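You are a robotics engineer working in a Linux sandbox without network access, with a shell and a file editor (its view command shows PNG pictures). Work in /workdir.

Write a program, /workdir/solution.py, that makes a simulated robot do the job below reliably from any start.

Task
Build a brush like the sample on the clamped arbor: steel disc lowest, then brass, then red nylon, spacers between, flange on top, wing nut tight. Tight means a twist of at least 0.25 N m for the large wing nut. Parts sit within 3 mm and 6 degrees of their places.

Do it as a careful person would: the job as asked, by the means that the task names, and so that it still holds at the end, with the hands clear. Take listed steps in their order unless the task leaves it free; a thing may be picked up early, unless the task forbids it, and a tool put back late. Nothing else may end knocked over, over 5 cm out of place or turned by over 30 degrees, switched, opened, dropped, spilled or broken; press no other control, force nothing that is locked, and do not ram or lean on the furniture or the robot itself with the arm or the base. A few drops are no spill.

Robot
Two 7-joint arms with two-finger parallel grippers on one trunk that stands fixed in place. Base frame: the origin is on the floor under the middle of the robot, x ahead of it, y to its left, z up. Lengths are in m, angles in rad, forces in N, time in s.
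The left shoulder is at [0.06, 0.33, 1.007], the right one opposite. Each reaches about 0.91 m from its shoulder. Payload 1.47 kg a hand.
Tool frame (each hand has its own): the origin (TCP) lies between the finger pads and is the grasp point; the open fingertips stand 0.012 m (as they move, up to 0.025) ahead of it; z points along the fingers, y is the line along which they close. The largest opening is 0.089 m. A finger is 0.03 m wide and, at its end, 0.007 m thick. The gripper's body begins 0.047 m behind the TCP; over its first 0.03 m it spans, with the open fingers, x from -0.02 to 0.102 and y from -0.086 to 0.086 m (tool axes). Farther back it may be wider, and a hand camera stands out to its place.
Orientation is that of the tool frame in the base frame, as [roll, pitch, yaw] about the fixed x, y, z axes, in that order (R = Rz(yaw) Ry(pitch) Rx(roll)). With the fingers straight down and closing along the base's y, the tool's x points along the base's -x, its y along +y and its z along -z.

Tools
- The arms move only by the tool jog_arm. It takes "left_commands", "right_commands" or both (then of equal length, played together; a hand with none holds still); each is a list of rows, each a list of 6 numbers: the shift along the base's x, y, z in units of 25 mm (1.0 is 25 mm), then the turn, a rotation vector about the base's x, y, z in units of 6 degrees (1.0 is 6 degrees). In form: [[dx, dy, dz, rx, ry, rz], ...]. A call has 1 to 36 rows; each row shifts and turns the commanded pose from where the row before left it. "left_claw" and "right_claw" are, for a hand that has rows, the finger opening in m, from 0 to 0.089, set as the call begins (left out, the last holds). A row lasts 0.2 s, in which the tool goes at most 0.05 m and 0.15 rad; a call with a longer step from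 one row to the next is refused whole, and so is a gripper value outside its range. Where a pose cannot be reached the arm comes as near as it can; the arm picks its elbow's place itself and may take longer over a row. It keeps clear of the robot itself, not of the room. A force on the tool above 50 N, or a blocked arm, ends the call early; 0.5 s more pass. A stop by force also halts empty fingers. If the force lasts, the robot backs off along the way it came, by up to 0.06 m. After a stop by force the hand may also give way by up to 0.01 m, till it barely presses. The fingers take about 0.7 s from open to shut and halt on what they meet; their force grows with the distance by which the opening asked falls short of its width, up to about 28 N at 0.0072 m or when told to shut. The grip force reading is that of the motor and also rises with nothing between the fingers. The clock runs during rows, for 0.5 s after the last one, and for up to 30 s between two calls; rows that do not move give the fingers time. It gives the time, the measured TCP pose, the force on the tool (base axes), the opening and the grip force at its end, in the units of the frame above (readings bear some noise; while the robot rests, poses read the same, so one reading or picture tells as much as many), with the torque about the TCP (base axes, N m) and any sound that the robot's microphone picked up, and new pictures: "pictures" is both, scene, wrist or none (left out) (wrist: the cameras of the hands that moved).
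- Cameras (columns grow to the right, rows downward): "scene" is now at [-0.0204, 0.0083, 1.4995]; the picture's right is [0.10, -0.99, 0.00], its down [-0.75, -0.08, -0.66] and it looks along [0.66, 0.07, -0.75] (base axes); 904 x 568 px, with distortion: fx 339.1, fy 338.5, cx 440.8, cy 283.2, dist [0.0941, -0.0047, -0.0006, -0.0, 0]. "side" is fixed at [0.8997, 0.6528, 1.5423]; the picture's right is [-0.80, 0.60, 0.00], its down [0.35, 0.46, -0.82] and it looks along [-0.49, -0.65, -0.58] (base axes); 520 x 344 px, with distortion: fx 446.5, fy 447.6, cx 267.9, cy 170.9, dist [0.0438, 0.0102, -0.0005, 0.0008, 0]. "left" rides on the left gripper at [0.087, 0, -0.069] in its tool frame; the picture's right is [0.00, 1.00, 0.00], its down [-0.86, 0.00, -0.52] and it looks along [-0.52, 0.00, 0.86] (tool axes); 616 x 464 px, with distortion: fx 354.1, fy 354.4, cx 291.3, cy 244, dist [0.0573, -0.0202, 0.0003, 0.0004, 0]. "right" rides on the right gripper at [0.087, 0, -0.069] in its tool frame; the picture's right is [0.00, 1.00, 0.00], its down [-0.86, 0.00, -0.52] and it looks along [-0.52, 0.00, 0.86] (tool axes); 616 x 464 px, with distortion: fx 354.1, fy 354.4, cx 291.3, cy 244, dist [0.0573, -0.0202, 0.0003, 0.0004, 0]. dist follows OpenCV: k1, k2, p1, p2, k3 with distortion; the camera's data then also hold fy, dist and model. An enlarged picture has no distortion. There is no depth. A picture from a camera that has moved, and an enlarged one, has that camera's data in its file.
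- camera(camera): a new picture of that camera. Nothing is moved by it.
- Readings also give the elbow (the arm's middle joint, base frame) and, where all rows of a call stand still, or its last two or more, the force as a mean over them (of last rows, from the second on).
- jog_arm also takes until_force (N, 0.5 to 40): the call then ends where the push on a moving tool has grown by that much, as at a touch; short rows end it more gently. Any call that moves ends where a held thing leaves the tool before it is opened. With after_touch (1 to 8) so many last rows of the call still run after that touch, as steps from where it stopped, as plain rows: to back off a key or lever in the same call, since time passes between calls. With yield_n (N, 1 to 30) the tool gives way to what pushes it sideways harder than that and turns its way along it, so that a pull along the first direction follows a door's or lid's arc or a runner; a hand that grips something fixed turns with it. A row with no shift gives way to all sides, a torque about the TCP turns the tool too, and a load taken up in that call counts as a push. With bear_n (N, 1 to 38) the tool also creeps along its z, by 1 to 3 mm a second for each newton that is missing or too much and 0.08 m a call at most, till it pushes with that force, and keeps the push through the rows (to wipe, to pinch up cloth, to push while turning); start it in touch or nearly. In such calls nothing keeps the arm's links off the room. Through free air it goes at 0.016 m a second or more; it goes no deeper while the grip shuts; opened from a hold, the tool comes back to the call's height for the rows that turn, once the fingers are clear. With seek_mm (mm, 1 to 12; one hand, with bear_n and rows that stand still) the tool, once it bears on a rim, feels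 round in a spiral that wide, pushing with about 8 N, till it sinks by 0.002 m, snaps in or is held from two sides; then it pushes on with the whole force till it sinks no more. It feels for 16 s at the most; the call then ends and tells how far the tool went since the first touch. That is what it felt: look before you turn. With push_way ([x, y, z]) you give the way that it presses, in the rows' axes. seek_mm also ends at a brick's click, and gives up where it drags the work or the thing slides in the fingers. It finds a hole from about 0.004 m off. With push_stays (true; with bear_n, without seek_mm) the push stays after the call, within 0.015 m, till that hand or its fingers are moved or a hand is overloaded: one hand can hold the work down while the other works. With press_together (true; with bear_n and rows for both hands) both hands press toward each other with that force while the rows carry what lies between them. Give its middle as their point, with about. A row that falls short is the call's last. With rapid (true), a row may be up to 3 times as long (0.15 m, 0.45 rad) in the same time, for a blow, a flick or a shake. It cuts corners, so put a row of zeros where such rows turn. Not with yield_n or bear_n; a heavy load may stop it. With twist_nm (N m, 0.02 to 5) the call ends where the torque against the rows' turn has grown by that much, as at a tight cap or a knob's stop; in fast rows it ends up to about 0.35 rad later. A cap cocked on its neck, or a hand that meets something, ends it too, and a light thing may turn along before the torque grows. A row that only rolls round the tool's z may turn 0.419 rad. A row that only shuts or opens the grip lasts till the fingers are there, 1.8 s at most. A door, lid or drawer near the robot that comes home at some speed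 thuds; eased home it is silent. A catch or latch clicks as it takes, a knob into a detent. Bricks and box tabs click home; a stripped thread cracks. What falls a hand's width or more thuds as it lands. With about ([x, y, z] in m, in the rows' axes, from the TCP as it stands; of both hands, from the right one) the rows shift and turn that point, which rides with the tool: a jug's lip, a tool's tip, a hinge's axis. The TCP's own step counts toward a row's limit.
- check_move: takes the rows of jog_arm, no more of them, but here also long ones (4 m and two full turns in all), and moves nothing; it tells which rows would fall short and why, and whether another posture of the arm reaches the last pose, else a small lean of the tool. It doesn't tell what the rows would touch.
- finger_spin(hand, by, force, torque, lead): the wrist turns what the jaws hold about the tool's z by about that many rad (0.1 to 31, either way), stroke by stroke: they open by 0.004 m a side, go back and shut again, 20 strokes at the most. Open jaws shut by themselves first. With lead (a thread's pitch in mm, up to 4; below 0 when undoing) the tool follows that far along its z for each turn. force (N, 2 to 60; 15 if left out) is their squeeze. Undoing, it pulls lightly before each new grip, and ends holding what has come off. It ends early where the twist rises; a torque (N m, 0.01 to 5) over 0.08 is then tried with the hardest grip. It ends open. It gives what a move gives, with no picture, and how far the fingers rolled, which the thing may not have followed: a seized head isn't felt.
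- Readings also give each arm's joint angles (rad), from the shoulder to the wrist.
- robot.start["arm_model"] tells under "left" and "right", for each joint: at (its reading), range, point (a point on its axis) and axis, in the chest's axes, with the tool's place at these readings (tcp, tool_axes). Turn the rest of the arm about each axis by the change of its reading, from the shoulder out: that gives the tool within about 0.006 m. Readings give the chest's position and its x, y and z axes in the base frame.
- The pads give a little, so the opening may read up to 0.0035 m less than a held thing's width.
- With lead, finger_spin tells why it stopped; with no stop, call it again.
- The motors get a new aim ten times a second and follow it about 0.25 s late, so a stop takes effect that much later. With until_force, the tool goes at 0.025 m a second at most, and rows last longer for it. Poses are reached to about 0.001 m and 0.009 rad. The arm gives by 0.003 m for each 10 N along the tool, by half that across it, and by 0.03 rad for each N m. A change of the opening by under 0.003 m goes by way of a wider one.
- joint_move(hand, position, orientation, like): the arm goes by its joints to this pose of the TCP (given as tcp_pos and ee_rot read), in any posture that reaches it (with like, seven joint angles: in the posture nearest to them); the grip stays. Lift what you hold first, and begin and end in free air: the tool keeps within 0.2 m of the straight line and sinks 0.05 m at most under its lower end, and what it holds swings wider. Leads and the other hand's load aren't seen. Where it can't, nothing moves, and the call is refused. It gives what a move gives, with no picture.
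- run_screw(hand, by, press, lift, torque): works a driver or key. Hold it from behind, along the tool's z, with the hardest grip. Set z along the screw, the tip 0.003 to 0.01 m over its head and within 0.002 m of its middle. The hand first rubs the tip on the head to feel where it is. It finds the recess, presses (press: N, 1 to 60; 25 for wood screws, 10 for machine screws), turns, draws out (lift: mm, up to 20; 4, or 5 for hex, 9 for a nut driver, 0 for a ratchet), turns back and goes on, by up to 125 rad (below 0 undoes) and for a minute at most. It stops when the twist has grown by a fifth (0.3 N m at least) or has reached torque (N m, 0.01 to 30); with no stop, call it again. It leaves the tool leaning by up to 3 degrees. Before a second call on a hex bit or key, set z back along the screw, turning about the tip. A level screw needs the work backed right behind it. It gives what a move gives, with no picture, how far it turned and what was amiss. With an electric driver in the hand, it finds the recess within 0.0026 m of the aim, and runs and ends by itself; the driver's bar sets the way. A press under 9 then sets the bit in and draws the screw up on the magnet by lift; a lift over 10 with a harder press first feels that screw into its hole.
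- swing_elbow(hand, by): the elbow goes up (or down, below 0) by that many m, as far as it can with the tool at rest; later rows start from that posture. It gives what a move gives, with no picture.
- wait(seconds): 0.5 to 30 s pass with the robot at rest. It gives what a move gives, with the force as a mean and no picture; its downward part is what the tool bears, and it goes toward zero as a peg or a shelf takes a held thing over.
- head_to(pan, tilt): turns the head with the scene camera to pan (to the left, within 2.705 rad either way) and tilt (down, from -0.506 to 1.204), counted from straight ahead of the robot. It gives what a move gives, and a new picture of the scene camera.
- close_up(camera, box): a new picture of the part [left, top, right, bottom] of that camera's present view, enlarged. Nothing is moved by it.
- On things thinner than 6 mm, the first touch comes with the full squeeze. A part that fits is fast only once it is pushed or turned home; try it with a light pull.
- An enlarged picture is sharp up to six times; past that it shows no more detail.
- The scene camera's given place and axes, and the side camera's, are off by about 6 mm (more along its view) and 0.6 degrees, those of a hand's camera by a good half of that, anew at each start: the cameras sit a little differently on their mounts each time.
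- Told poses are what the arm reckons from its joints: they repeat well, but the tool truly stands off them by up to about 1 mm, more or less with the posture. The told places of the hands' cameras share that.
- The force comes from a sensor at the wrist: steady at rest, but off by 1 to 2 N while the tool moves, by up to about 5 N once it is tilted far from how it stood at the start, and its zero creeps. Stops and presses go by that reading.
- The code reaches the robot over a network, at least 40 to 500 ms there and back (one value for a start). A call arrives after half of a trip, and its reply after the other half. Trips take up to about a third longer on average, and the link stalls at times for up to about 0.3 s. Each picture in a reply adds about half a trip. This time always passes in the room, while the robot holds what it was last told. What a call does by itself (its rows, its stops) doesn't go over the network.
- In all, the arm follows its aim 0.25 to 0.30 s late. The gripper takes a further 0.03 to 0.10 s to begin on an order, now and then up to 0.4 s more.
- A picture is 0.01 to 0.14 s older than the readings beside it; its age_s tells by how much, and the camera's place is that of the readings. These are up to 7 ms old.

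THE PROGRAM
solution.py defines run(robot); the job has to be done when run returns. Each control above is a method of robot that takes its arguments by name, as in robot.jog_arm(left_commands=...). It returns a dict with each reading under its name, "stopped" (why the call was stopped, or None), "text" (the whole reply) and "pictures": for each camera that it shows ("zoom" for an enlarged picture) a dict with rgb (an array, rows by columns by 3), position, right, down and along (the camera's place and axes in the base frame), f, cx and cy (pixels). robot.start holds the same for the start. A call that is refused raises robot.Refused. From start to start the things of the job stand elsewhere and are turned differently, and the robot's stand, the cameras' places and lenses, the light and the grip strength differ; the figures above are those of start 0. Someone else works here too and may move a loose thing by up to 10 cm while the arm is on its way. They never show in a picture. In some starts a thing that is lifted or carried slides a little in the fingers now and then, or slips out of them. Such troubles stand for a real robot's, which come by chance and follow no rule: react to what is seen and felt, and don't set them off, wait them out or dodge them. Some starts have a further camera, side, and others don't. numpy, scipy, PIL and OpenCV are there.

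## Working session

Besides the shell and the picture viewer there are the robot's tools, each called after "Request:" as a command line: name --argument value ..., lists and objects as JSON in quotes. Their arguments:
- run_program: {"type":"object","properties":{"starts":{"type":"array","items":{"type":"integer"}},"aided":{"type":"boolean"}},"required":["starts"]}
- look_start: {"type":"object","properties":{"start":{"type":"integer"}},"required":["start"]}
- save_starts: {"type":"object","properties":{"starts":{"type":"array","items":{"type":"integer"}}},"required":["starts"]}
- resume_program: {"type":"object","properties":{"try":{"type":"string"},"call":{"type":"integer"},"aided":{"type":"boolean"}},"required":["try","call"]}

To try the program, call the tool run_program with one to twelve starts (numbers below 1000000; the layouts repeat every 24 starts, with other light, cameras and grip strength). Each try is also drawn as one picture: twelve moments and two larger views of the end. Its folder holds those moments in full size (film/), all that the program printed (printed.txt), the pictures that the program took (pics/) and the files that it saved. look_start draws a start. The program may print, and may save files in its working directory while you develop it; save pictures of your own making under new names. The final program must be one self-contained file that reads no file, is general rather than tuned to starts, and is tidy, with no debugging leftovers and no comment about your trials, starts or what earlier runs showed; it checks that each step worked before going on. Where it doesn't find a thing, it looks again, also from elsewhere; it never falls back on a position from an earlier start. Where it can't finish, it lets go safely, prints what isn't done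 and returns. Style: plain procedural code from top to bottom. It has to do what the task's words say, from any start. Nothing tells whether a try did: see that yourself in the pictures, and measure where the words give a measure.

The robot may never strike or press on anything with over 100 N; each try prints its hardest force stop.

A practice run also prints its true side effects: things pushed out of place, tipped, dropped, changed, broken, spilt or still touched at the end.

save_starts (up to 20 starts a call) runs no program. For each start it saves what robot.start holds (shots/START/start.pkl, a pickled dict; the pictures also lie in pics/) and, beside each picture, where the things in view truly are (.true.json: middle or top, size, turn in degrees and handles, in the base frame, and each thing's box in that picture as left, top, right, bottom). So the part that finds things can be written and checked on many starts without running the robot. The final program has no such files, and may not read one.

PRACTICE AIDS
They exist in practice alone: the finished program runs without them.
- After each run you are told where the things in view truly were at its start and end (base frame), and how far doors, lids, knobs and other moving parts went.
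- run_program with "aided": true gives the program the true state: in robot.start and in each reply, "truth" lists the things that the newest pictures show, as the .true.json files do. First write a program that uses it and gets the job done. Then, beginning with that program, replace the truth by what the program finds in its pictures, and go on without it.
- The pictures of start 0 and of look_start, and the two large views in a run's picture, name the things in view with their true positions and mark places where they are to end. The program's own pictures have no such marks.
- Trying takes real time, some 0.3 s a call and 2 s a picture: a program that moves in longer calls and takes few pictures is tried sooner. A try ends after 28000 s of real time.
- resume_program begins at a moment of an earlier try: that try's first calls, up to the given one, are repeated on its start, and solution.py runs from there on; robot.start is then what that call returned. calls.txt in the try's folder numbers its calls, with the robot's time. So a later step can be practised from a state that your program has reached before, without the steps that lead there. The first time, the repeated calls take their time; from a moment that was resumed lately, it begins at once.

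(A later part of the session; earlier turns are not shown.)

View /workdir/pics/a.png

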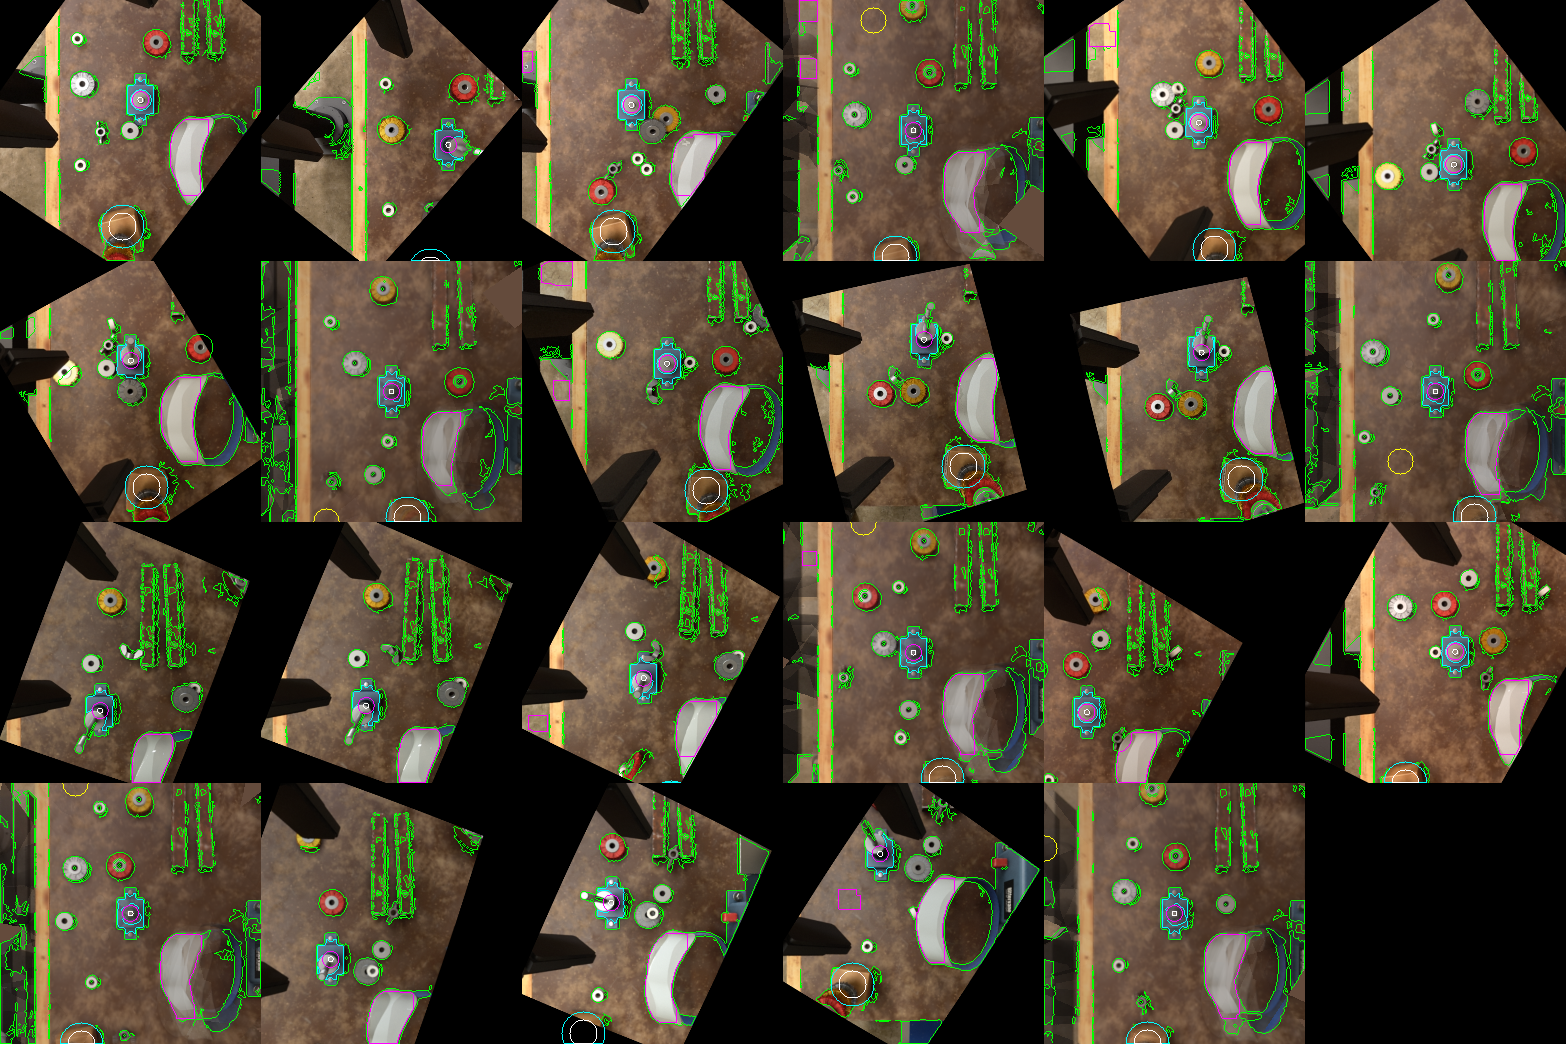

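```bash
cd /workdir && cat mk.sh mkx.sh && wc -l src/*.py && cat src/p0_head.py src/p1_move.py src/p2_see.py
```

```text
#!/bin/bash
cd /workdir
if [ "$1" = final ]; then cat src/p[0-9]*.py | grep -v '^ *note(' > solution.py; else cat src/p[0-9]*.py src/devtail.py > solution.py; fi
python3 -c "import solution" && python3 -m pyflakes solution.py 2>/dev/null; wc -l solution.py
#!/bin/bash
# mkx.sh run  < experiment code
cd /workdir
cat src/p[0-9]*.py src/x_common.py > solution.py
python3 - "$1" >> solution.py <<'PY'
import pickle,sys,base64
j=pickle.load(open(f'/workdir/runs/{sys.argv[1]}/dev.pkl','rb')); j.pop('all'); j['start'].pop('truth',None); j['start'].pop('text',None)
print("import base64\nSTATE = pickle.loads(base64.b64decode(%r))"%base64.b64encode(pickle.dumps(j)))
PY
cat >> solution.py
python3 -c "import solution"
   33 src/collect.py
   40 src/devtail.py
   34 src/p0_head.py
  143 src/p1_move.py
  139 src/p2_see.py
  184 src/p3_find.py
  130 src/p4_survey.py
  188 src/p5_pick.py
  223 src/p6_build.py
   15 src/x_common.py
   42 src/x_drop.py
 1171 total
"""Builds the brush on the clamped arbor and tightens its wing nut.

Lengths are in metres and angles in radians. A height counts from the bench top, a z from the floor.
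A hand's heading is the direction, seen from above, in which its camera stands out from the tool.
A step that goes wrong raises RuntimeError; it is then tried anew from a fresh look.
"""
import itertools

import cv2
import numpy as np
from scipy.optimize import least_squares
from scipy.spatial.transform import Rotation

OTHER = {"left": "right", "right": "left"}
OPEN = 0.0888
ARM_LENGTH, TOOL_LENGTH, WRIST_OFFSET = 0.646, 0.2468, 0.076
TRAVEL_HEIGHT = 0.19

SHAFT_TOP, COLLAR_TOP, COLLAR_RADIUS, BORE_RADIUS = 0.121, 0.050, 0.017, 0.0054
STACK = ["steel", "spacer", "brass", "spacer", "nylon", "flange"]
DISC = {"width": 0.052, "span": 0.052, "thickness": 0.010, "circles": [0.0135, 0.025], "opening": 0.066}
PARTS = {"steel": DISC, "brass": DISC, "nylon": DISC,
         "spacer": {"width": 0.022, "span": 0.022, "thickness": 0.009, "circles": [0.011], "opening": 0.036},
         "flange": {"width": 0.034, "span": 0.034, "thickness": 0.008, "circles": [0.017], "opening": 0.048},
         "nut": {"width": 0.019, "span": 0.047, "thickness": 0.010, "circles": [0.0093], "opening": 0.044}}
# Half the outline of the nut on its side, from above: x runs from the hub to the wings.
TOPPLED_NUT = [(0.0, 0.0), (-0.003, 0.0095), (0.005, 0.014), (0.0065, 0.019), (0.005, 0.0222), (-0.0005, 0.0237),
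               (-0.0095, 0.0155), (-0.0125, 0.0095), (-0.016, 0.005)]
THREAD_PITCH, NUT_DEPTH = 0.0015, 0.028
FINAL_TWIST = 0.45

# For each pitch of a grip, how far the TCP stands from the part along the heading.
GRIP_SHIFTS = {0.0: 0.0, 0.17: -0.0095, -0.17: 0.0095, 0.4: -0.004, -0.4: 0.004, -0.55: 0.002}
TURN_FROM, TURN_TO = -0.55, 0.95


# ---------------------------------------------------------------- moving

def wrap(angle):
    return (angle + np.pi) % (2 * np.pi) - np.pi


def direction(angle):
    return np.stack([np.cos(angle), np.sin(angle)], -1)


def bearing(vector):
    return np.arctan2(vector[1], vector[0])


def reading(job, hand, name):
    return np.array(job["reading"][hand + "_" + name], float)


def distance(points, place):
    """Level distances of the points from the place."""
    return np.linalg.norm(points[..., :2] - place[:2], axis=-1)


def over_bench(job, place, height):
    return np.array([place[0], place[1], job["bench"] + height])


def fingertip(opening):
    """How far the fingertips stand ahead of the TCP."""
    return np.interp(opening, [0, 0.02, 0.035, 0.05, 0.07, OPEN], [0.0244, 0.0255, 0.0247, 0.0232, 0.019, 0.0123])


def tipping(toward, angle):
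    """The rotation vector that tips the fingers from straight down toward that bearing."""
    return angle * np.append(direction(toward - np.pi / 2), 0)


def attitude(heading, lean):
    """The tool's orientation: fingers down, then tipped by the rotation vector lean."""
    return Rotation.from_rotvec(lean) * Rotation.from_euler("xyz", [np.pi, 0, heading])


def tool_pose(job, hand):
    """Position, heading and lean of the tool as measured."""
    turn = Rotation.from_euler("xyz", reading(job, hand, "ee_rot"))
    lean = np.cross([0, 0, -1], turn.apply([0, 0, 1]))
    lean /= np.sinc(np.arccos(np.clip(-turn.apply([0, 0, 1])[2], -1, 1)) / np.pi)
    return reading(job, hand, "tcp_pos"), bearing((Rotation.from_rotvec(-lean) * turn).apply([1, 0, 0])), lean


def shoulder(job, hand):
    start = job["robot"].start
    return np.array(start["chest position"]) + np.array(start["arm_model"][hand]["point"][0]) @ start["chest axes"]


def outward(job, hand, place):
    return bearing(place[:2] - shoulder(job, hand)[:2])


def lean_needed(job, hand, position, lean=np.zeros(3)):
    """How much further the tool has to lean outward for the arm to reach the position."""
    more = np.arange(0, 1.2, 0.004)
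    axes = Rotation.from_rotvec(lean + np.outer(more, tipping(outward(job, hand, position), 1))).apply([0, 0, -1])
    wrist = position - TOOL_LENGTH * axes - shoulder(job, hand)
    along, across = np.sum(wrist * axes, 1), np.linalg.norm(np.cross(wrist, axes), axis=1)
    return more[np.hypot(along, across - WRIST_OFFSET) < ARM_LENGTH].min(initial=more[-1])


def middle_heading(job, hand):
    """The heading at which the last joint stands in the middle of its range."""
    model = job["robot"].start["arm_model"][hand]
    sense = np.sign(np.dot(model["axis"][6], model["tool_axes"][2]))
    return tool_pose(job, hand)[1] + sense * reading(job, hand, "joint angles")[6]


def jog(job, hand, rows, claw=None, **options):
    """Plays rows of shifts (m) and turns (rad); tells whether the call was stopped."""
    options[hand + "_commands"] = (np.reshape(rows, (-1, 6)) / np.repeat([0.025, np.radians(6)], 3)).tolist()
    if claw is not None:
        options[hand + "_claw"] = float(claw)
    job["reading"] = job["robot"].jog_arm(**options)
    return job["reading"]["stopped"] is not None


def rest(job, hand, rows=3, claw=None, **options):
    return jog(job, hand, np.zeros((rows, 6)), claw, **options)


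def move(job, hand, position, heading=None, pitch=0.0, step=0.03, claw=None, **options):
    """Goes straight to the position, the fingers pitched toward the heading and leaning outward if the reach demands."""
    start, first_heading, first_lean = tool_pose(job, hand)
    middle = middle_heading(job, hand)
    heading = first_heading if heading is None else middle + wrap(heading - middle)
    lean = tipping(heading, pitch)
    lean += tipping(outward(job, hand, position), lean_needed(job, hand, position, lean))
    turn = abs(heading - first_heading) + np.linalg.norm(lean - first_lean)
    count = int(max(np.linalg.norm(position - start) / step, turn / 0.14)) + 1
    turns = [attitude(first_heading + share * (heading - first_heading), first_lean + share * (lean - first_lean))
             for share in np.linspace(0, 1, count + 1)]
    rows = [np.append((position - start) / count, (after * before.inv()).as_rotvec())
            for before, after in zip(turns, turns[1:])] + [np.zeros(6)] * 2
    return any(jog(job, hand, rows[first:first + 36], claw, **options) for first in range(0, len(rows), 36))


def go(job, hand, position, heading=None, pitch=0.0, tolerance=0.005, **options):
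    """Moves through free air and corrects until the tool stands within the tolerance."""
    for _ in range(4):
        if move(job, hand, position, heading, pitch, **options):
            raise RuntimeError("the %s arm was stopped on its way" % hand)
        miss = np.linalg.norm(tool_pose(job, hand)[0] - position)
        if miss < tolerance:
            break
    askew = 0 if heading is None else abs(wrap(tool_pose(job, hand)[1] - heading))
    if miss > max(tolerance, 0.003) or askew > 0.15:
        raise RuntimeError("the %s arm does not reach %s" % (hand, position.round(3)))


def rise(job, hand):
    """Lifts the tool straight up over everything that stands on the bench."""
    position = tool_pose(job, hand)[0]
    if position[2] < job["bench"] + TRAVEL_HEIGHT - 0.01:
        move(job, hand, over_bench(job, position, TRAVEL_HEIGHT), step=0.02)


def park(job, hand):
    """Takes the hand aside, out of the other arm's way and out of the head's view."""
    rise(job, hand)
    base = shoulder(job, hand)
    side = np.sign(base[1] - shoulder(job, OTHER[hand])[1])
    place = base + [0.27, 0.12 * side, 0.21]
    if np.linalg.norm(tool_pose(job, hand)[0] - place) > 0.02:
        go(job, hand, place, outward(job, hand, place) - side, tolerance=0.05)


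def unwind(job, hand):
    """Gives the arm a new posture if its first joint has strayed toward its stop."""
    if abs(reading(job, hand, "joint angles")[0]) > 1.2:
        park(job, hand)
        job["reading"] = job["robot"].joint_move(
            hand=hand, position=job["reading"][hand + "_tcp_pos"], orientation=job["reading"][hand + "_ee_rot"],
            like=[0, -0.3, 0, 1.5, 0, 1.8, 0])


# ---------------------------------------------------------------- pictures

def make_view(picture, name):
    """A picture without distortion, together with its camera's data."""
    lens = np.array([[picture["f"], 0, picture["cx"]], [0, picture.get("fy", picture["f"]), picture["cy"]], [0, 0, 1]])
    rgb = np.ascontiguousarray(picture["rgb"], np.uint8)
    seen = np.pad(np.ones(np.subtract(rgb.shape[:2], 6), np.uint8), 3)
    if picture.get("dist") is not None:
        rgb, seen = (cv2.undistort(image, lens, np.array(picture["dist"], float)) for image in (rgb, seen))
    axes = Rotation.from_matrix(np.stack([picture["right"], picture["down"], picture["along"]], 1)).as_matrix()
    return {"name": name, "rgb": rgb, "seen": seen, "lens": lens, "axes": axes, "position": np.array(picture["position"], float)}


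def camera_pose(job, view):
    """Place and axes of the view's camera, corrected by what is known of its mount."""
    mount = job["mount"].get(view["name"], np.zeros(6))
    return view["position"] + view["axes"] @ mount[:3], view["axes"] @ Rotation.from_rotvec(mount[3:]).as_matrix()


def project(job, view, points):
    """Pixels and depths of points in the view."""
    position, axes = camera_pose(job, view)
    scaled = (points - position) @ axes @ view["lens"].T
    depth = np.maximum(scaled[..., 2], 1e-3)
    return scaled[..., :2] / depth[..., None], depth


def sample(image, pixels):
    pixels = np.atleast_2d(np.clip(pixels[..., 0], -9, 9999)), np.atleast_2d(np.clip(pixels[..., 1], -9, 9999))
    return cv2.remap(image, *np.float32(pixels), cv2.INTER_LINEAR)


def look(job, hand):
    """A new view from the hand's camera, with the fingers masked out and the bench's usual colour noted."""
    view = make_view(job["robot"].camera(camera=hand)["pictures"][hand], hand)
    position, heading, lean = tool_pose(job, hand)
    opening = reading(job, hand, "grip_width")
    inner, tip = opening / 2, fingertip(opening)
    for side in (-1, 1):
        finger = (-0.018, 0.018), (side * (inner - 0.003), side * (inner + 0.013)), (tip - 0.05, tip + 0.003)
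        linkage = (-0.012, 0.012), (side * inner, side * 0.09), (-0.06, tip - 0.045)
        for block in (finger, linkage):
            corners = position + attitude(heading, lean).apply(list(itertools.product(*block)))
            cv2.fillConvexPoly(view["seen"], cv2.convexHull(np.int32(project(job, view, corners)[0])), 0)
    colours = np.log(np.float32(view["rgb"][view["seen"] > 0][::7]) + 10)
    warmth = colours[:, 0] - colours[:, 1]
    view["tint"] = np.median(colours[warmth >= min(0.1, warmth.max())], 0)
    return view


def grid(centre, z, half, cell):
    """Points of a level square around the centre: x grows with the column, y with the row."""
    steps = np.arange(-round(half / cell), round(half / cell) + 1) * cell
    x, y = np.meshgrid(centre[0] + steps, centre[1] + steps)
    return np.stack([x, y, np.full_like(x, z)], -1)


def laid_out(job, view, points):
    """The view's logarithmic colours at a grid of points, and where it sees them."""
    pixels = project(job, view, points)[0]
    return np.log(np.float32(sample(view["rgb"], pixels)) + 10), sample(view["seen"], pixels) > 0


def grain(job, view, points):
    """The fine pattern of a surface, for matching it between views."""
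    colours, seen = laid_out(job, view, points)
    grey = colours.mean(2)
    return np.clip(cv2.GaussianBlur(grey, (0, 0), 1.2) - cv2.GaussianBlur(grey, (0, 0), 6), -0.12, 0.12) * seen, seen


def head_aim(view, z):
    along = view["axes"][:, 2]
    return (view["position"] + along * (z - view["position"][2]) / along[2])[:2]


def rough_bench(job, views):
    """The height at which the head's and the hands' views agree best."""
    def agreement(z):
        patterns = [grain(job, view, grid(head_aim(views[0], z), z, 0.3, 0.003))[0] for view in views]
        return sum(cv2.matchTemplate(one, other[6:-6, 6:-6], cv2.TM_CCORR).max()
                   for one, other in itertools.combinations(patterns, 2))
    return max(np.arange(0.7, 1.0, 0.01), key=agreement)


def summit(scores):
    """Column and row of the highest score, refined between the cells; None on the border."""
    row, column = np.unravel_index(scores.argmax(), scores.shape)
    if not (0 < row < scores.shape[0] - 1 and 0 < column < scores.shape[1] - 1):
        return None
    lines = scores[row, column - 1:column + 2], scores[row - 1:row + 2, column]
    return np.array([column, row]) + [(a - c) / (2 * (a + c - 2 * b) - 1e-9) for a, b, c in lines]


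def matched_patches(one, other, search):
    """Cells of one pattern and the cells of the other that show the same patch."""
    half, pairs = 18, []
    edge = half + search
    for row, column in itertools.product(range(edge, len(one[0]) - edge, 25), repeat=2):
        patch = np.s_[row - half:row + half + 1, column - half:column + half + 1]
        if one[1][patch].all() and other[1][patch].all():
            scores = cv2.matchTemplate(other[0][row - edge:row + edge + 1, column - edge:column + edge + 1],
                                       one[0][patch], cv2.TM_CCOEFF_NORMED)
            top = summit(scores) if scores.max() > 0.75 else None
            if top is not None:
                pairs.append([(column, row), top + (column - search, row - search)])
    return np.reshape(pairs, (-1, 2, 2))


def calibrate(job, hand, centre):
    """Fits the camera's mount and the bench height so that the bench's grain agrees in all views."""
    views = [view for view in job["views"] if view["name"] == hand]
    for cell, search in ((0.002, 14), (0.001, 8), (0.001, 3)):
        points = grid(centre, job["bench"], 0.25, cell)
        patterns = [grain(job, view, points) for view in views]
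        rays = []
        for pair in itertools.combinations(range(len(views)), 2):
            cells = matched_patches(patterns[pair[0]], patterns[pair[1]], search)
            places = points[0, 0] + np.pad(cells * cell, ((0, 0), (0, 0), (0, 1)))
            poses = [camera_pose(job, views[index]) for index in pair]
            rays.append([(index, (places[:, k] - poses[k][0]) @ poses[k][1]) for k, index in enumerate(pair)])

        def misses(guess):
            poses = [camera_pose({"mount": {hand: guess[:6]}}, view) for view in views]

            def landing(index, ray):
                ray = ray @ poses[index][1].T
                return poses[index][0][:2] + ray[:, :2] * (guess[6] - poses[index][0][2]) / ray[:, 2:]
            return np.concatenate([(landing(*one) - landing(*other)).ravel() / cell for one, other in rays])

        def costs(guess):
            softened = np.arcsinh(misses(guess) / 0.3) * 0.6
            return np.append(softened * np.sqrt(10 * len(views) / max(len(softened), 1)), guess[:6] / 0.005)

        fit = least_squares(costs, np.append(job["mount"].get(hand, np.zeros(6)), job["bench"]), x_scale=0.003)
        job["mount"][hand], job["bench"] = fit.x[:6], fit.x[6]
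    if np.sum(np.abs(misses(fit.x)) < 0.5) < 40:
        raise RuntimeError("the %s camera does not make out the bench" % hand)
```

```bash
cd /workdir && cat src/p3_find.py src/p4_survey.py
```

```text
# ---------------------------------------------------------------- finding things

def ring_kernel(inner, outer, cell):
    """Weights that average over a ring, and the bearing of each weight."""
    x, y = np.moveaxis(grid((0, 0), 0, outer + cell, cell)[..., :2], -1, 0)
    radius = np.hypot(x, y)
    weights = np.clip(np.minimum(radius - inner, outer - radius) / cell + 0.5, 0, 1)
    return np.float32(weights / weights.sum()), np.float32(np.arctan2(y, x))


def weighted(image, weights):
    return cv2.filter2D(np.float32(image), -1, np.float32(weights), borderType=cv2.BORDER_CONSTANT)


def ring_mean(image, inner, outer, cell):
    return weighted(image, ring_kernel(inner, outer, cell)[0])


def edge_field(colours, seen, cell):
    """Edges as complex numbers: twice the bearing across the edge, and a strength up to one."""
    smooth = cv2.GaussianBlur(colours, (0, 0), 0.0006 / cell)
    slope = (np.gradient(smooth, axis=1) + 1j * np.gradient(smooth, axis=0)) * 0.001 / cell
    return (slope ** 2).sum(2) / ((np.abs(slope) ** 2).sum(2) + 0.02) * cv2.erode(np.uint8(seen), np.ones((5, 5)))


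def circle_score(edges, radius, cell):
    """How much of a circle of that radius the edges draw around each cell."""
    weights, angle = ring_kernel(radius - 0.0007, radius + 0.0007, cell)
    return weighted(edges.real, weights * np.cos(2 * angle)) + weighted(edges.imag, weights * np.sin(2 * angle))


def merged(job, views, points, cell):
    """Edges and colours (set against the bench's) of a level grid, averaged over the views that see it."""
    edges, colours, count = 0, 0, 0
    for view in views:
        layer, seen = laid_out(job, view, points)
        edges = edges + edge_field(layer, seen, cell)
        colours = colours + (layer - view["tint"]) * seen[..., None]
        count = count + seen
    return edges / np.maximum(count, 1), colours / np.maximum(count, 1)[..., None], count


def find_arbor(job, centre, half):
    """The arbor's axis: a round collar above a small blue base. None if no view shows it."""
    cell = 0.001
    points = grid(centre, job["bench"] + COLLAR_TOP, half, cell)
    collar = circle_score(merged(job, job["views"], points, cell)[0], COLLAR_RADIUS, cell)
    colours = merged(job, job["views"], points - [0, 0, 0.03], cell)[1]
    blue = np.clip((colours[..., 1] - colours[..., 0] - 0.22) / 0.2, 0, 1)
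    base = ring_mean(blue, 0.018, 0.030, cell) - 1.5 * ring_mean(blue, 0.056, 0.075, cell)
    scores = np.maximum(collar, 0) * np.maximum(base, 0)
    top = summit(scores) if scores.max() > 0.15 else None
    return None if top is None else points[0, 0, :2] + top * cell


def find_circles(job, views, centre, height, radii, reach):
    """The common middle of circles at that height within reach of the centre, and how plainly they show."""
    cell = 0.0003
    points = grid(centre, job["bench"] + height, max(radii) + reach + 0.003, cell)
    edges = merged(job, views, points, cell)[0]
    scores = np.mean([circle_score(edges, radius, cell) for radius in radii], 0)
    scores[distance(points, centre) > reach] = -1
    return points[0, 0, :2] + summit(scores) * cell, scores.max()


def near_arbor(job, points):
    """Which points lie in the stretch of bench where the brush's parts are looked for."""
    return (distance(points, job["arbor"]) > 0.035) & (distance(points, job["arbor"]) < 0.365)


def find_parts(job, view):
    """The loose parts that the view shows lying flat near the arbor, as (kind, place)."""
    cell = 0.0007
    points = grid(view["position"], job["bench"] + 0.009, 0.3, cell)
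    edges, colours, _ = merged(job, [view], points, cell)
    bristles, hub = ring_mean(colours, 0.015, 0.023, cell), ring_mean(colours, 0.007, 0.009, cell)
    red, yellow = bristles[..., 0] - bristles[..., 1], bristles[..., 1] - bristles[..., 2]
    rims = {kind: circle_score(edges, PARTS[kind]["circles"][-1], cell) for kind in ("spacer", "flange", "nut")}
    disc = 1.4 * circle_score(edges, DISC["circles"][-1], cell)
    rims.update(nylon=disc * (red > 0.2), brass=disc * (yellow > 0.2), steel=disc * (red < -0.12))
    hollow = hub.mean(2) > ring_mean(colours, 0, 0.004, cell).mean(2)
    colourless = np.abs(hub[..., 1] - hub[..., 0] - 0.22) < 0.14
    scores = np.clip(circle_score(edges, BORE_RADIUS, cell), 0, 1) * np.clip(np.max(list(rims.values()), 0), 0, 1)
    scores *= hollow & colourless & near_arbor(job, points)
    found = []
    while scores.max() > 0.25:
        row, column = np.unravel_index(scores.argmax(), scores.shape)
        found.append((max(rims, key=lambda kind: rims[kind][row, column]), points[row, column, :2]))
        cv2.circle(scores, (int(column), int(row)), int(0.016 / cell), 0, -1)
    return found


def note_parts(job, view):
    """Brings the list of loose parts up to date with the view; returns those that it shows."""
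    found = find_parts(job, view)
    job["parts"] = found + [(kind, place) for kind, place in job["parts"]
                            if not laid_out(job, view, grid(place, job["bench"], 0.02, 0.01))[1].all()
                            and all(np.linalg.norm(place - other) > 0.02 for _, other in found)]
    return found


def wing_bearing(job, view, place, foot):
    """The direction of the nut's wings: where the most grey metal stands out from the hub."""
    points = grid(place, job["bench"] + foot + 0.016, 0.022, 0.0005)
    colours = merged(job, [view], points, 0.0005)[1]
    x, y = np.moveaxis(points[..., :2] - place, -1, 0)
    grey = np.clip((colours[..., 2] - colours[..., 0]) / 0.3, 0, 1) * (np.abs(np.hypot(x, y) - 0.018) < 0.003)
    return max(np.arange(0, np.pi, 0.03), key=lambda wings: np.sum(grey * np.cos(np.arctan2(y, x) - wings) ** 40))


def find_sample(job, centre):
    """The place of the sample brush, known by its red disc high above the bench; None if it is not near."""
    cell = 0.002
    points = grid(centre, job["bench"] + 0.095, 0.3, cell)
    colours = merged(job, job["views"], points, cell)[1]
    red = np.clip((colours[..., 0] - colours[..., 1] - 0.1) / 0.3, 0, 1)
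    scores = ring_mean(red, 0.019, 0.025, cell) - 0.5 * ring_mean(red, 0.030, 0.036, cell)
    scores *= distance(points, job["arbor"]) > 0.06
    return points.reshape(-1, 3)[scores.argmax(), :2] if scores.max() > 0.3 else None


def stack_top(job):
    return COLLAR_TOP + sum(PARTS[kind]["thickness"] for kind in job["built"])


def relief(job, views, points, cell):
    """How high things stand on each cell of a grid on the bench, and which cells the views show."""
    edges, colours, count = merged(job, views, points, cell)
    colours = cv2.GaussianBlur(np.float32(colours), (0, 0), 0.0015 / cell)
    red, yellow = colours[..., 0] - colours[..., 1], colours[..., 1] - colours[..., 2]
    odd = (np.abs(red) > 0.15) | (yellow > 0.3) | (np.abs(edges) > 0.4)
    _, labels, sizes, _ = cv2.connectedComponentsWithStats(np.uint8(odd))
    heights = 0.01 * (odd & (sizes[labels, cv2.CC_STAT_AREA] * cell ** 2 > 6e-5))
    heights[(red < -0.33) & (distance(points, job["arbor"]) < 0.042)] = 0.02

    pale = (red < -0.1) & (colours.mean(2) > 0.3) & (distance(points, job["arbor"]) > 0.065)
    for kind, place in job["parts"]:
        pale &= distance(points, place) > PARTS[kind]["span"] / 2 + 0.004
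    heights[cv2.morphologyEx(np.uint8(pale), cv2.MORPH_OPEN, np.ones((round(0.028 / cell) | 1,) * 2)) > 0] = 0.08

    posts = [(place, PARTS[kind]["width"] / 2, 0.01) for kind, place in job["parts"]]
    posts += [(job["arbor"], 0.006, SHAFT_TOP), (job["arbor"], 0.027 if job["built"] else COLLAR_RADIUS, stack_top(job))]
    brush = find_sample(job, points.mean((0, 1)))
    if brush is not None:
        posts += [(brush, 0.028, 0.13), (brush, 0.044, 0.03)]
    for place, radius, height in posts:
        heights = np.maximum(heights, height * (distance(points, place) < radius))
    return heights, count > 0


def toppled_shape(kind, axis, cell):
    """A picture, from above, of the part lying on its side with its axis along that bearing."""
    part, size = PARTS[kind], round(0.031 / cell)
    half = np.array(TOPPLED_NUT) if kind == "nut" else np.array([(1, 1), (-1, 1)]) * [part["thickness"], part["width"]] / 2
    corners = np.vstack([half, half[::-1] * [1, -1]]) @ [direction(axis), direction(axis + np.pi / 2)]
    shape = np.zeros((2 * size + 1, 2 * size + 1), np.uint8)
    cv2.fillPoly(shape, [np.int32((corners / cell + size) * 16)], 255, cv2.LINE_AA, shift=4)
    return cv2.GaussianBlur(shape / 255, (0, 0), 0.0006 / cell)


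def find_toppled(job, view, kind):
    """Place and axis of a part of this kind that the view shows lying on its side, as a list of one or none."""
    cell = 0.001
    points = grid(view["position"], job["bench"] + 0.007, 0.18, cell)
    edges, colours, _ = merged(job, [view], points, cell)
    heights = relief(job, [view], points, cell)[0]
    red, yellow = colours[..., 0] - colours[..., 1], colours[..., 1] - colours[..., 2]
    own = {"nylon": red > 0.2, "brass": yellow > 0.2}.get(kind, np.abs(red + 0.22) < 0.15) & (heights < 0.025)
    for other, place in job["parts"]:
        own &= distance(points, place) > PARTS[other]["span"] / 2
    best, found = 0.28, []
    for axis in np.arange(0, 2 * np.pi, 0.1):
        shape = toppled_shape(kind, axis, cell)
        rim = (np.gradient(shape, axis=1) + 1j * np.gradient(shape, axis=0)) ** 2
        border = cv2.dilate(shape, np.ones((11, 11))) - cv2.dilate(shape, np.ones((5, 5)))
        outline = (weighted(edges.real, rim.real) + weighted(edges.imag, rim.imag)) / np.abs(rim).sum()
        filling = weighted(own, shape / shape.sum()) - 0.5 * weighted(heights > 0, border / border.sum())
        scores = np.maximum(outline, 0) * filling * near_arbor(job, points)
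        if scores.max() > best:
            best, found = scores.max(), [(points.reshape(-1, 3)[scores.argmax(), :2], axis)]
    note("toppled", kind, best, found)
    return found


# ---------------------------------------------------------------- looking around

def look_down(job, hand, place, height=TRAVEL_HEIGHT):
    """A view from straight above the place, or from as near to that as the arm gets."""
    rise(job, hand)
    base = shoulder(job, hand)[:2]
    heading = outward(job, hand, place)
    stretch = np.clip(distance(place, base) - 0.045, 0.33, 0.68)
    go(job, hand, over_bench(job, base + stretch * direction(heading), height), heading, 0.5, 0.03, claw=OPEN)
    job["views"].append(look(job, hand))
    return job["views"][-1]


def places_around(centre, offsets):
    """Places at the given (ahead, left) offsets from the centre, as seen from the robot."""
    return [centre + ahead * direction(bearing(centre)) + left * direction(bearing(centre) + np.pi / 2)
            for ahead, left in offsets]


def overview(job, hand, centre):
    """A row of views across the centre; they tell the bench's height."""
    views = [look_down(job, hand, place, 0.28) for place in places_around(centre, [(0, -0.14), (0, 0), (0, 0.14)])]
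    calibrate(job, hand, centre)
    return views


def circle_round(job, hand, place):
    """Views of the place from all sides; they tell how the camera sits on the hand."""
    views = [look_down(job, hand, place)]
    position = over_bench(job, place, TRAVEL_HEIGHT)
    go(job, hand, position)
    middle = middle_heading(job, hand)
    for turn in (-2.4, -1.2, 0.0, 1.2, 2.4):
        go(job, hand, position, middle + turn)
        views.append(look(job, hand))
    job["views"] += views[1:]
    calibrate(job, hand, place)
    job["bench_for"][hand] = job["bench"]
    return views


def use_hand(job, hand, place):
    """Hands the bench over to this arm, whose camera is measured near the place if it is not yet."""
    if job["hand"] != hand:
        park(job, OTHER[hand])
        job["hand"] = hand
    unwind(job, hand)
    if hand not in job["bench_for"]:
        if hand not in job["mount"]:
            overview(job, hand, place)
        circle_round(job, hand, place)
    job["bench"] = job["bench_for"][hand]


def reaches(job, hand, place):
    """Whether the upright hand can take a part from that place on the bench."""
    far_enough = np.linalg.norm(place - shoulder(job, hand)[:2]) > 0.25
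    return far_enough and lean_needed(job, hand, over_bench(job, place, 0.04)) == 0


def nearer_hand(job, place):
    return min(OTHER, key=lambda hand: np.linalg.norm(shoulder(job, hand)[:2] - place))


def survey(job):
    """Finds the bench, the arbor and the parts, and picks the arm that builds the brush."""
    views = [make_view(job["robot"].start["pictures"][name], name) for name in ("scene", "left", "right")]
    job["bench"] = rough_bench(job, views)
    aim = head_aim(views[0], job["bench"])
    for centre in places_around(aim, [(0, 0), (0, -0.25), (0, 0.25), (0.15, 0), (-0.15, 0)]):
        job["hand"] = nearer_hand(job, centre)
        park(job, OTHER[job["hand"]])
        unwind(job, job["hand"])
        try:
            overview(job, job["hand"], centre)
        except RuntimeError as setback:
            print("Looking elsewhere:", setback)
            continue
        job["arbor"] = find_arbor(job, centre, 0.35)
        if job["arbor"] is not None:
            break
    else:
        raise RuntimeError("the arbor is not to be seen")

    for view in job["views"]:
        note_parts(job, view)
    job["builder"] = min((job["hand"], OTHER[job["hand"]]), key=lambda hand: (
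        lean_needed(job, hand, over_bench(job, job["arbor"], SHAFT_TOP + 0.045)),
        sum(not reaches(job, hand, place) for _, place in job["parts"])))
    use_hand(job, job["builder"], job["arbor"])
    job["arbor"], plainness = find_circles(job, job["views"][-6:], job["arbor"], COLLAR_TOP, [COLLAR_RADIUS], 0.012)
    if plainness < 0.35:
        raise RuntimeError("the arbor's collar is not to be made out")


def seek_part(job, kind):
    """Where a part of this kind was last seen; if nowhere, both hands search the bench for it."""
    lookouts = places_around(job["arbor"], [(-0.05, 0), (0, -0.17), (0, 0.17), (0.1, 0), (-0.12, -0.15),
                                            (-0.12, 0.15), (0.08, -0.3), (0.08, 0.3), (-0.1, -0.32), (-0.1, 0.32)])
    searches = [(job["builder"], lookout) for lookout in lookouts]
    searches += [(hand, lookout) for hand in OTHER for lookout in lookouts if hand == nearer_hand(job, lookout)]
    while not any(other == kind for other, _ in job["parts"]):
        if not searches:
            raise LookupError("no %s part is to be seen on the bench" % kind)
        hand, lookout = searches.pop(0)
        use_hand(job, hand, lookout)
        view = look_down(job, hand, lookout, 0.24)
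        if all(other != kind for other, _ in note_parts(job, view)):
            job["parts"] += [(kind, place) for place, _ in find_toppled(job, view, kind)]
    return min((place for other, place in job["parts"] if other == kind),
               key=lambda place: lean_needed(job, job["builder"], over_bench(job, place, 0.1)))


def locate(job, hand, kind, place):
    """Looks down on the part; returns the view, its place and, if it lies on its side, the bearing of its axis."""
    for _ in range(3):
        view, expected = look_down(job, hand, place), place
        job["parts"] = [entry for entry in job["parts"] if distance(entry[1], expected) > 0.01]
        flat = [(spot, None) for other, spot in note_parts(job, view) if other == kind]
        found = flat or find_toppled(job, view, kind)
        if not found:
            raise RuntimeError("the %s part no longer lies where it was" % kind)
        place, axis = min(found, key=lambda entry: distance(entry[0], expected))
        if not flat:
            job["parts"].append((kind, place))
        if distance(place, expected) < 0.025:
            break
    return view, place, axis
```

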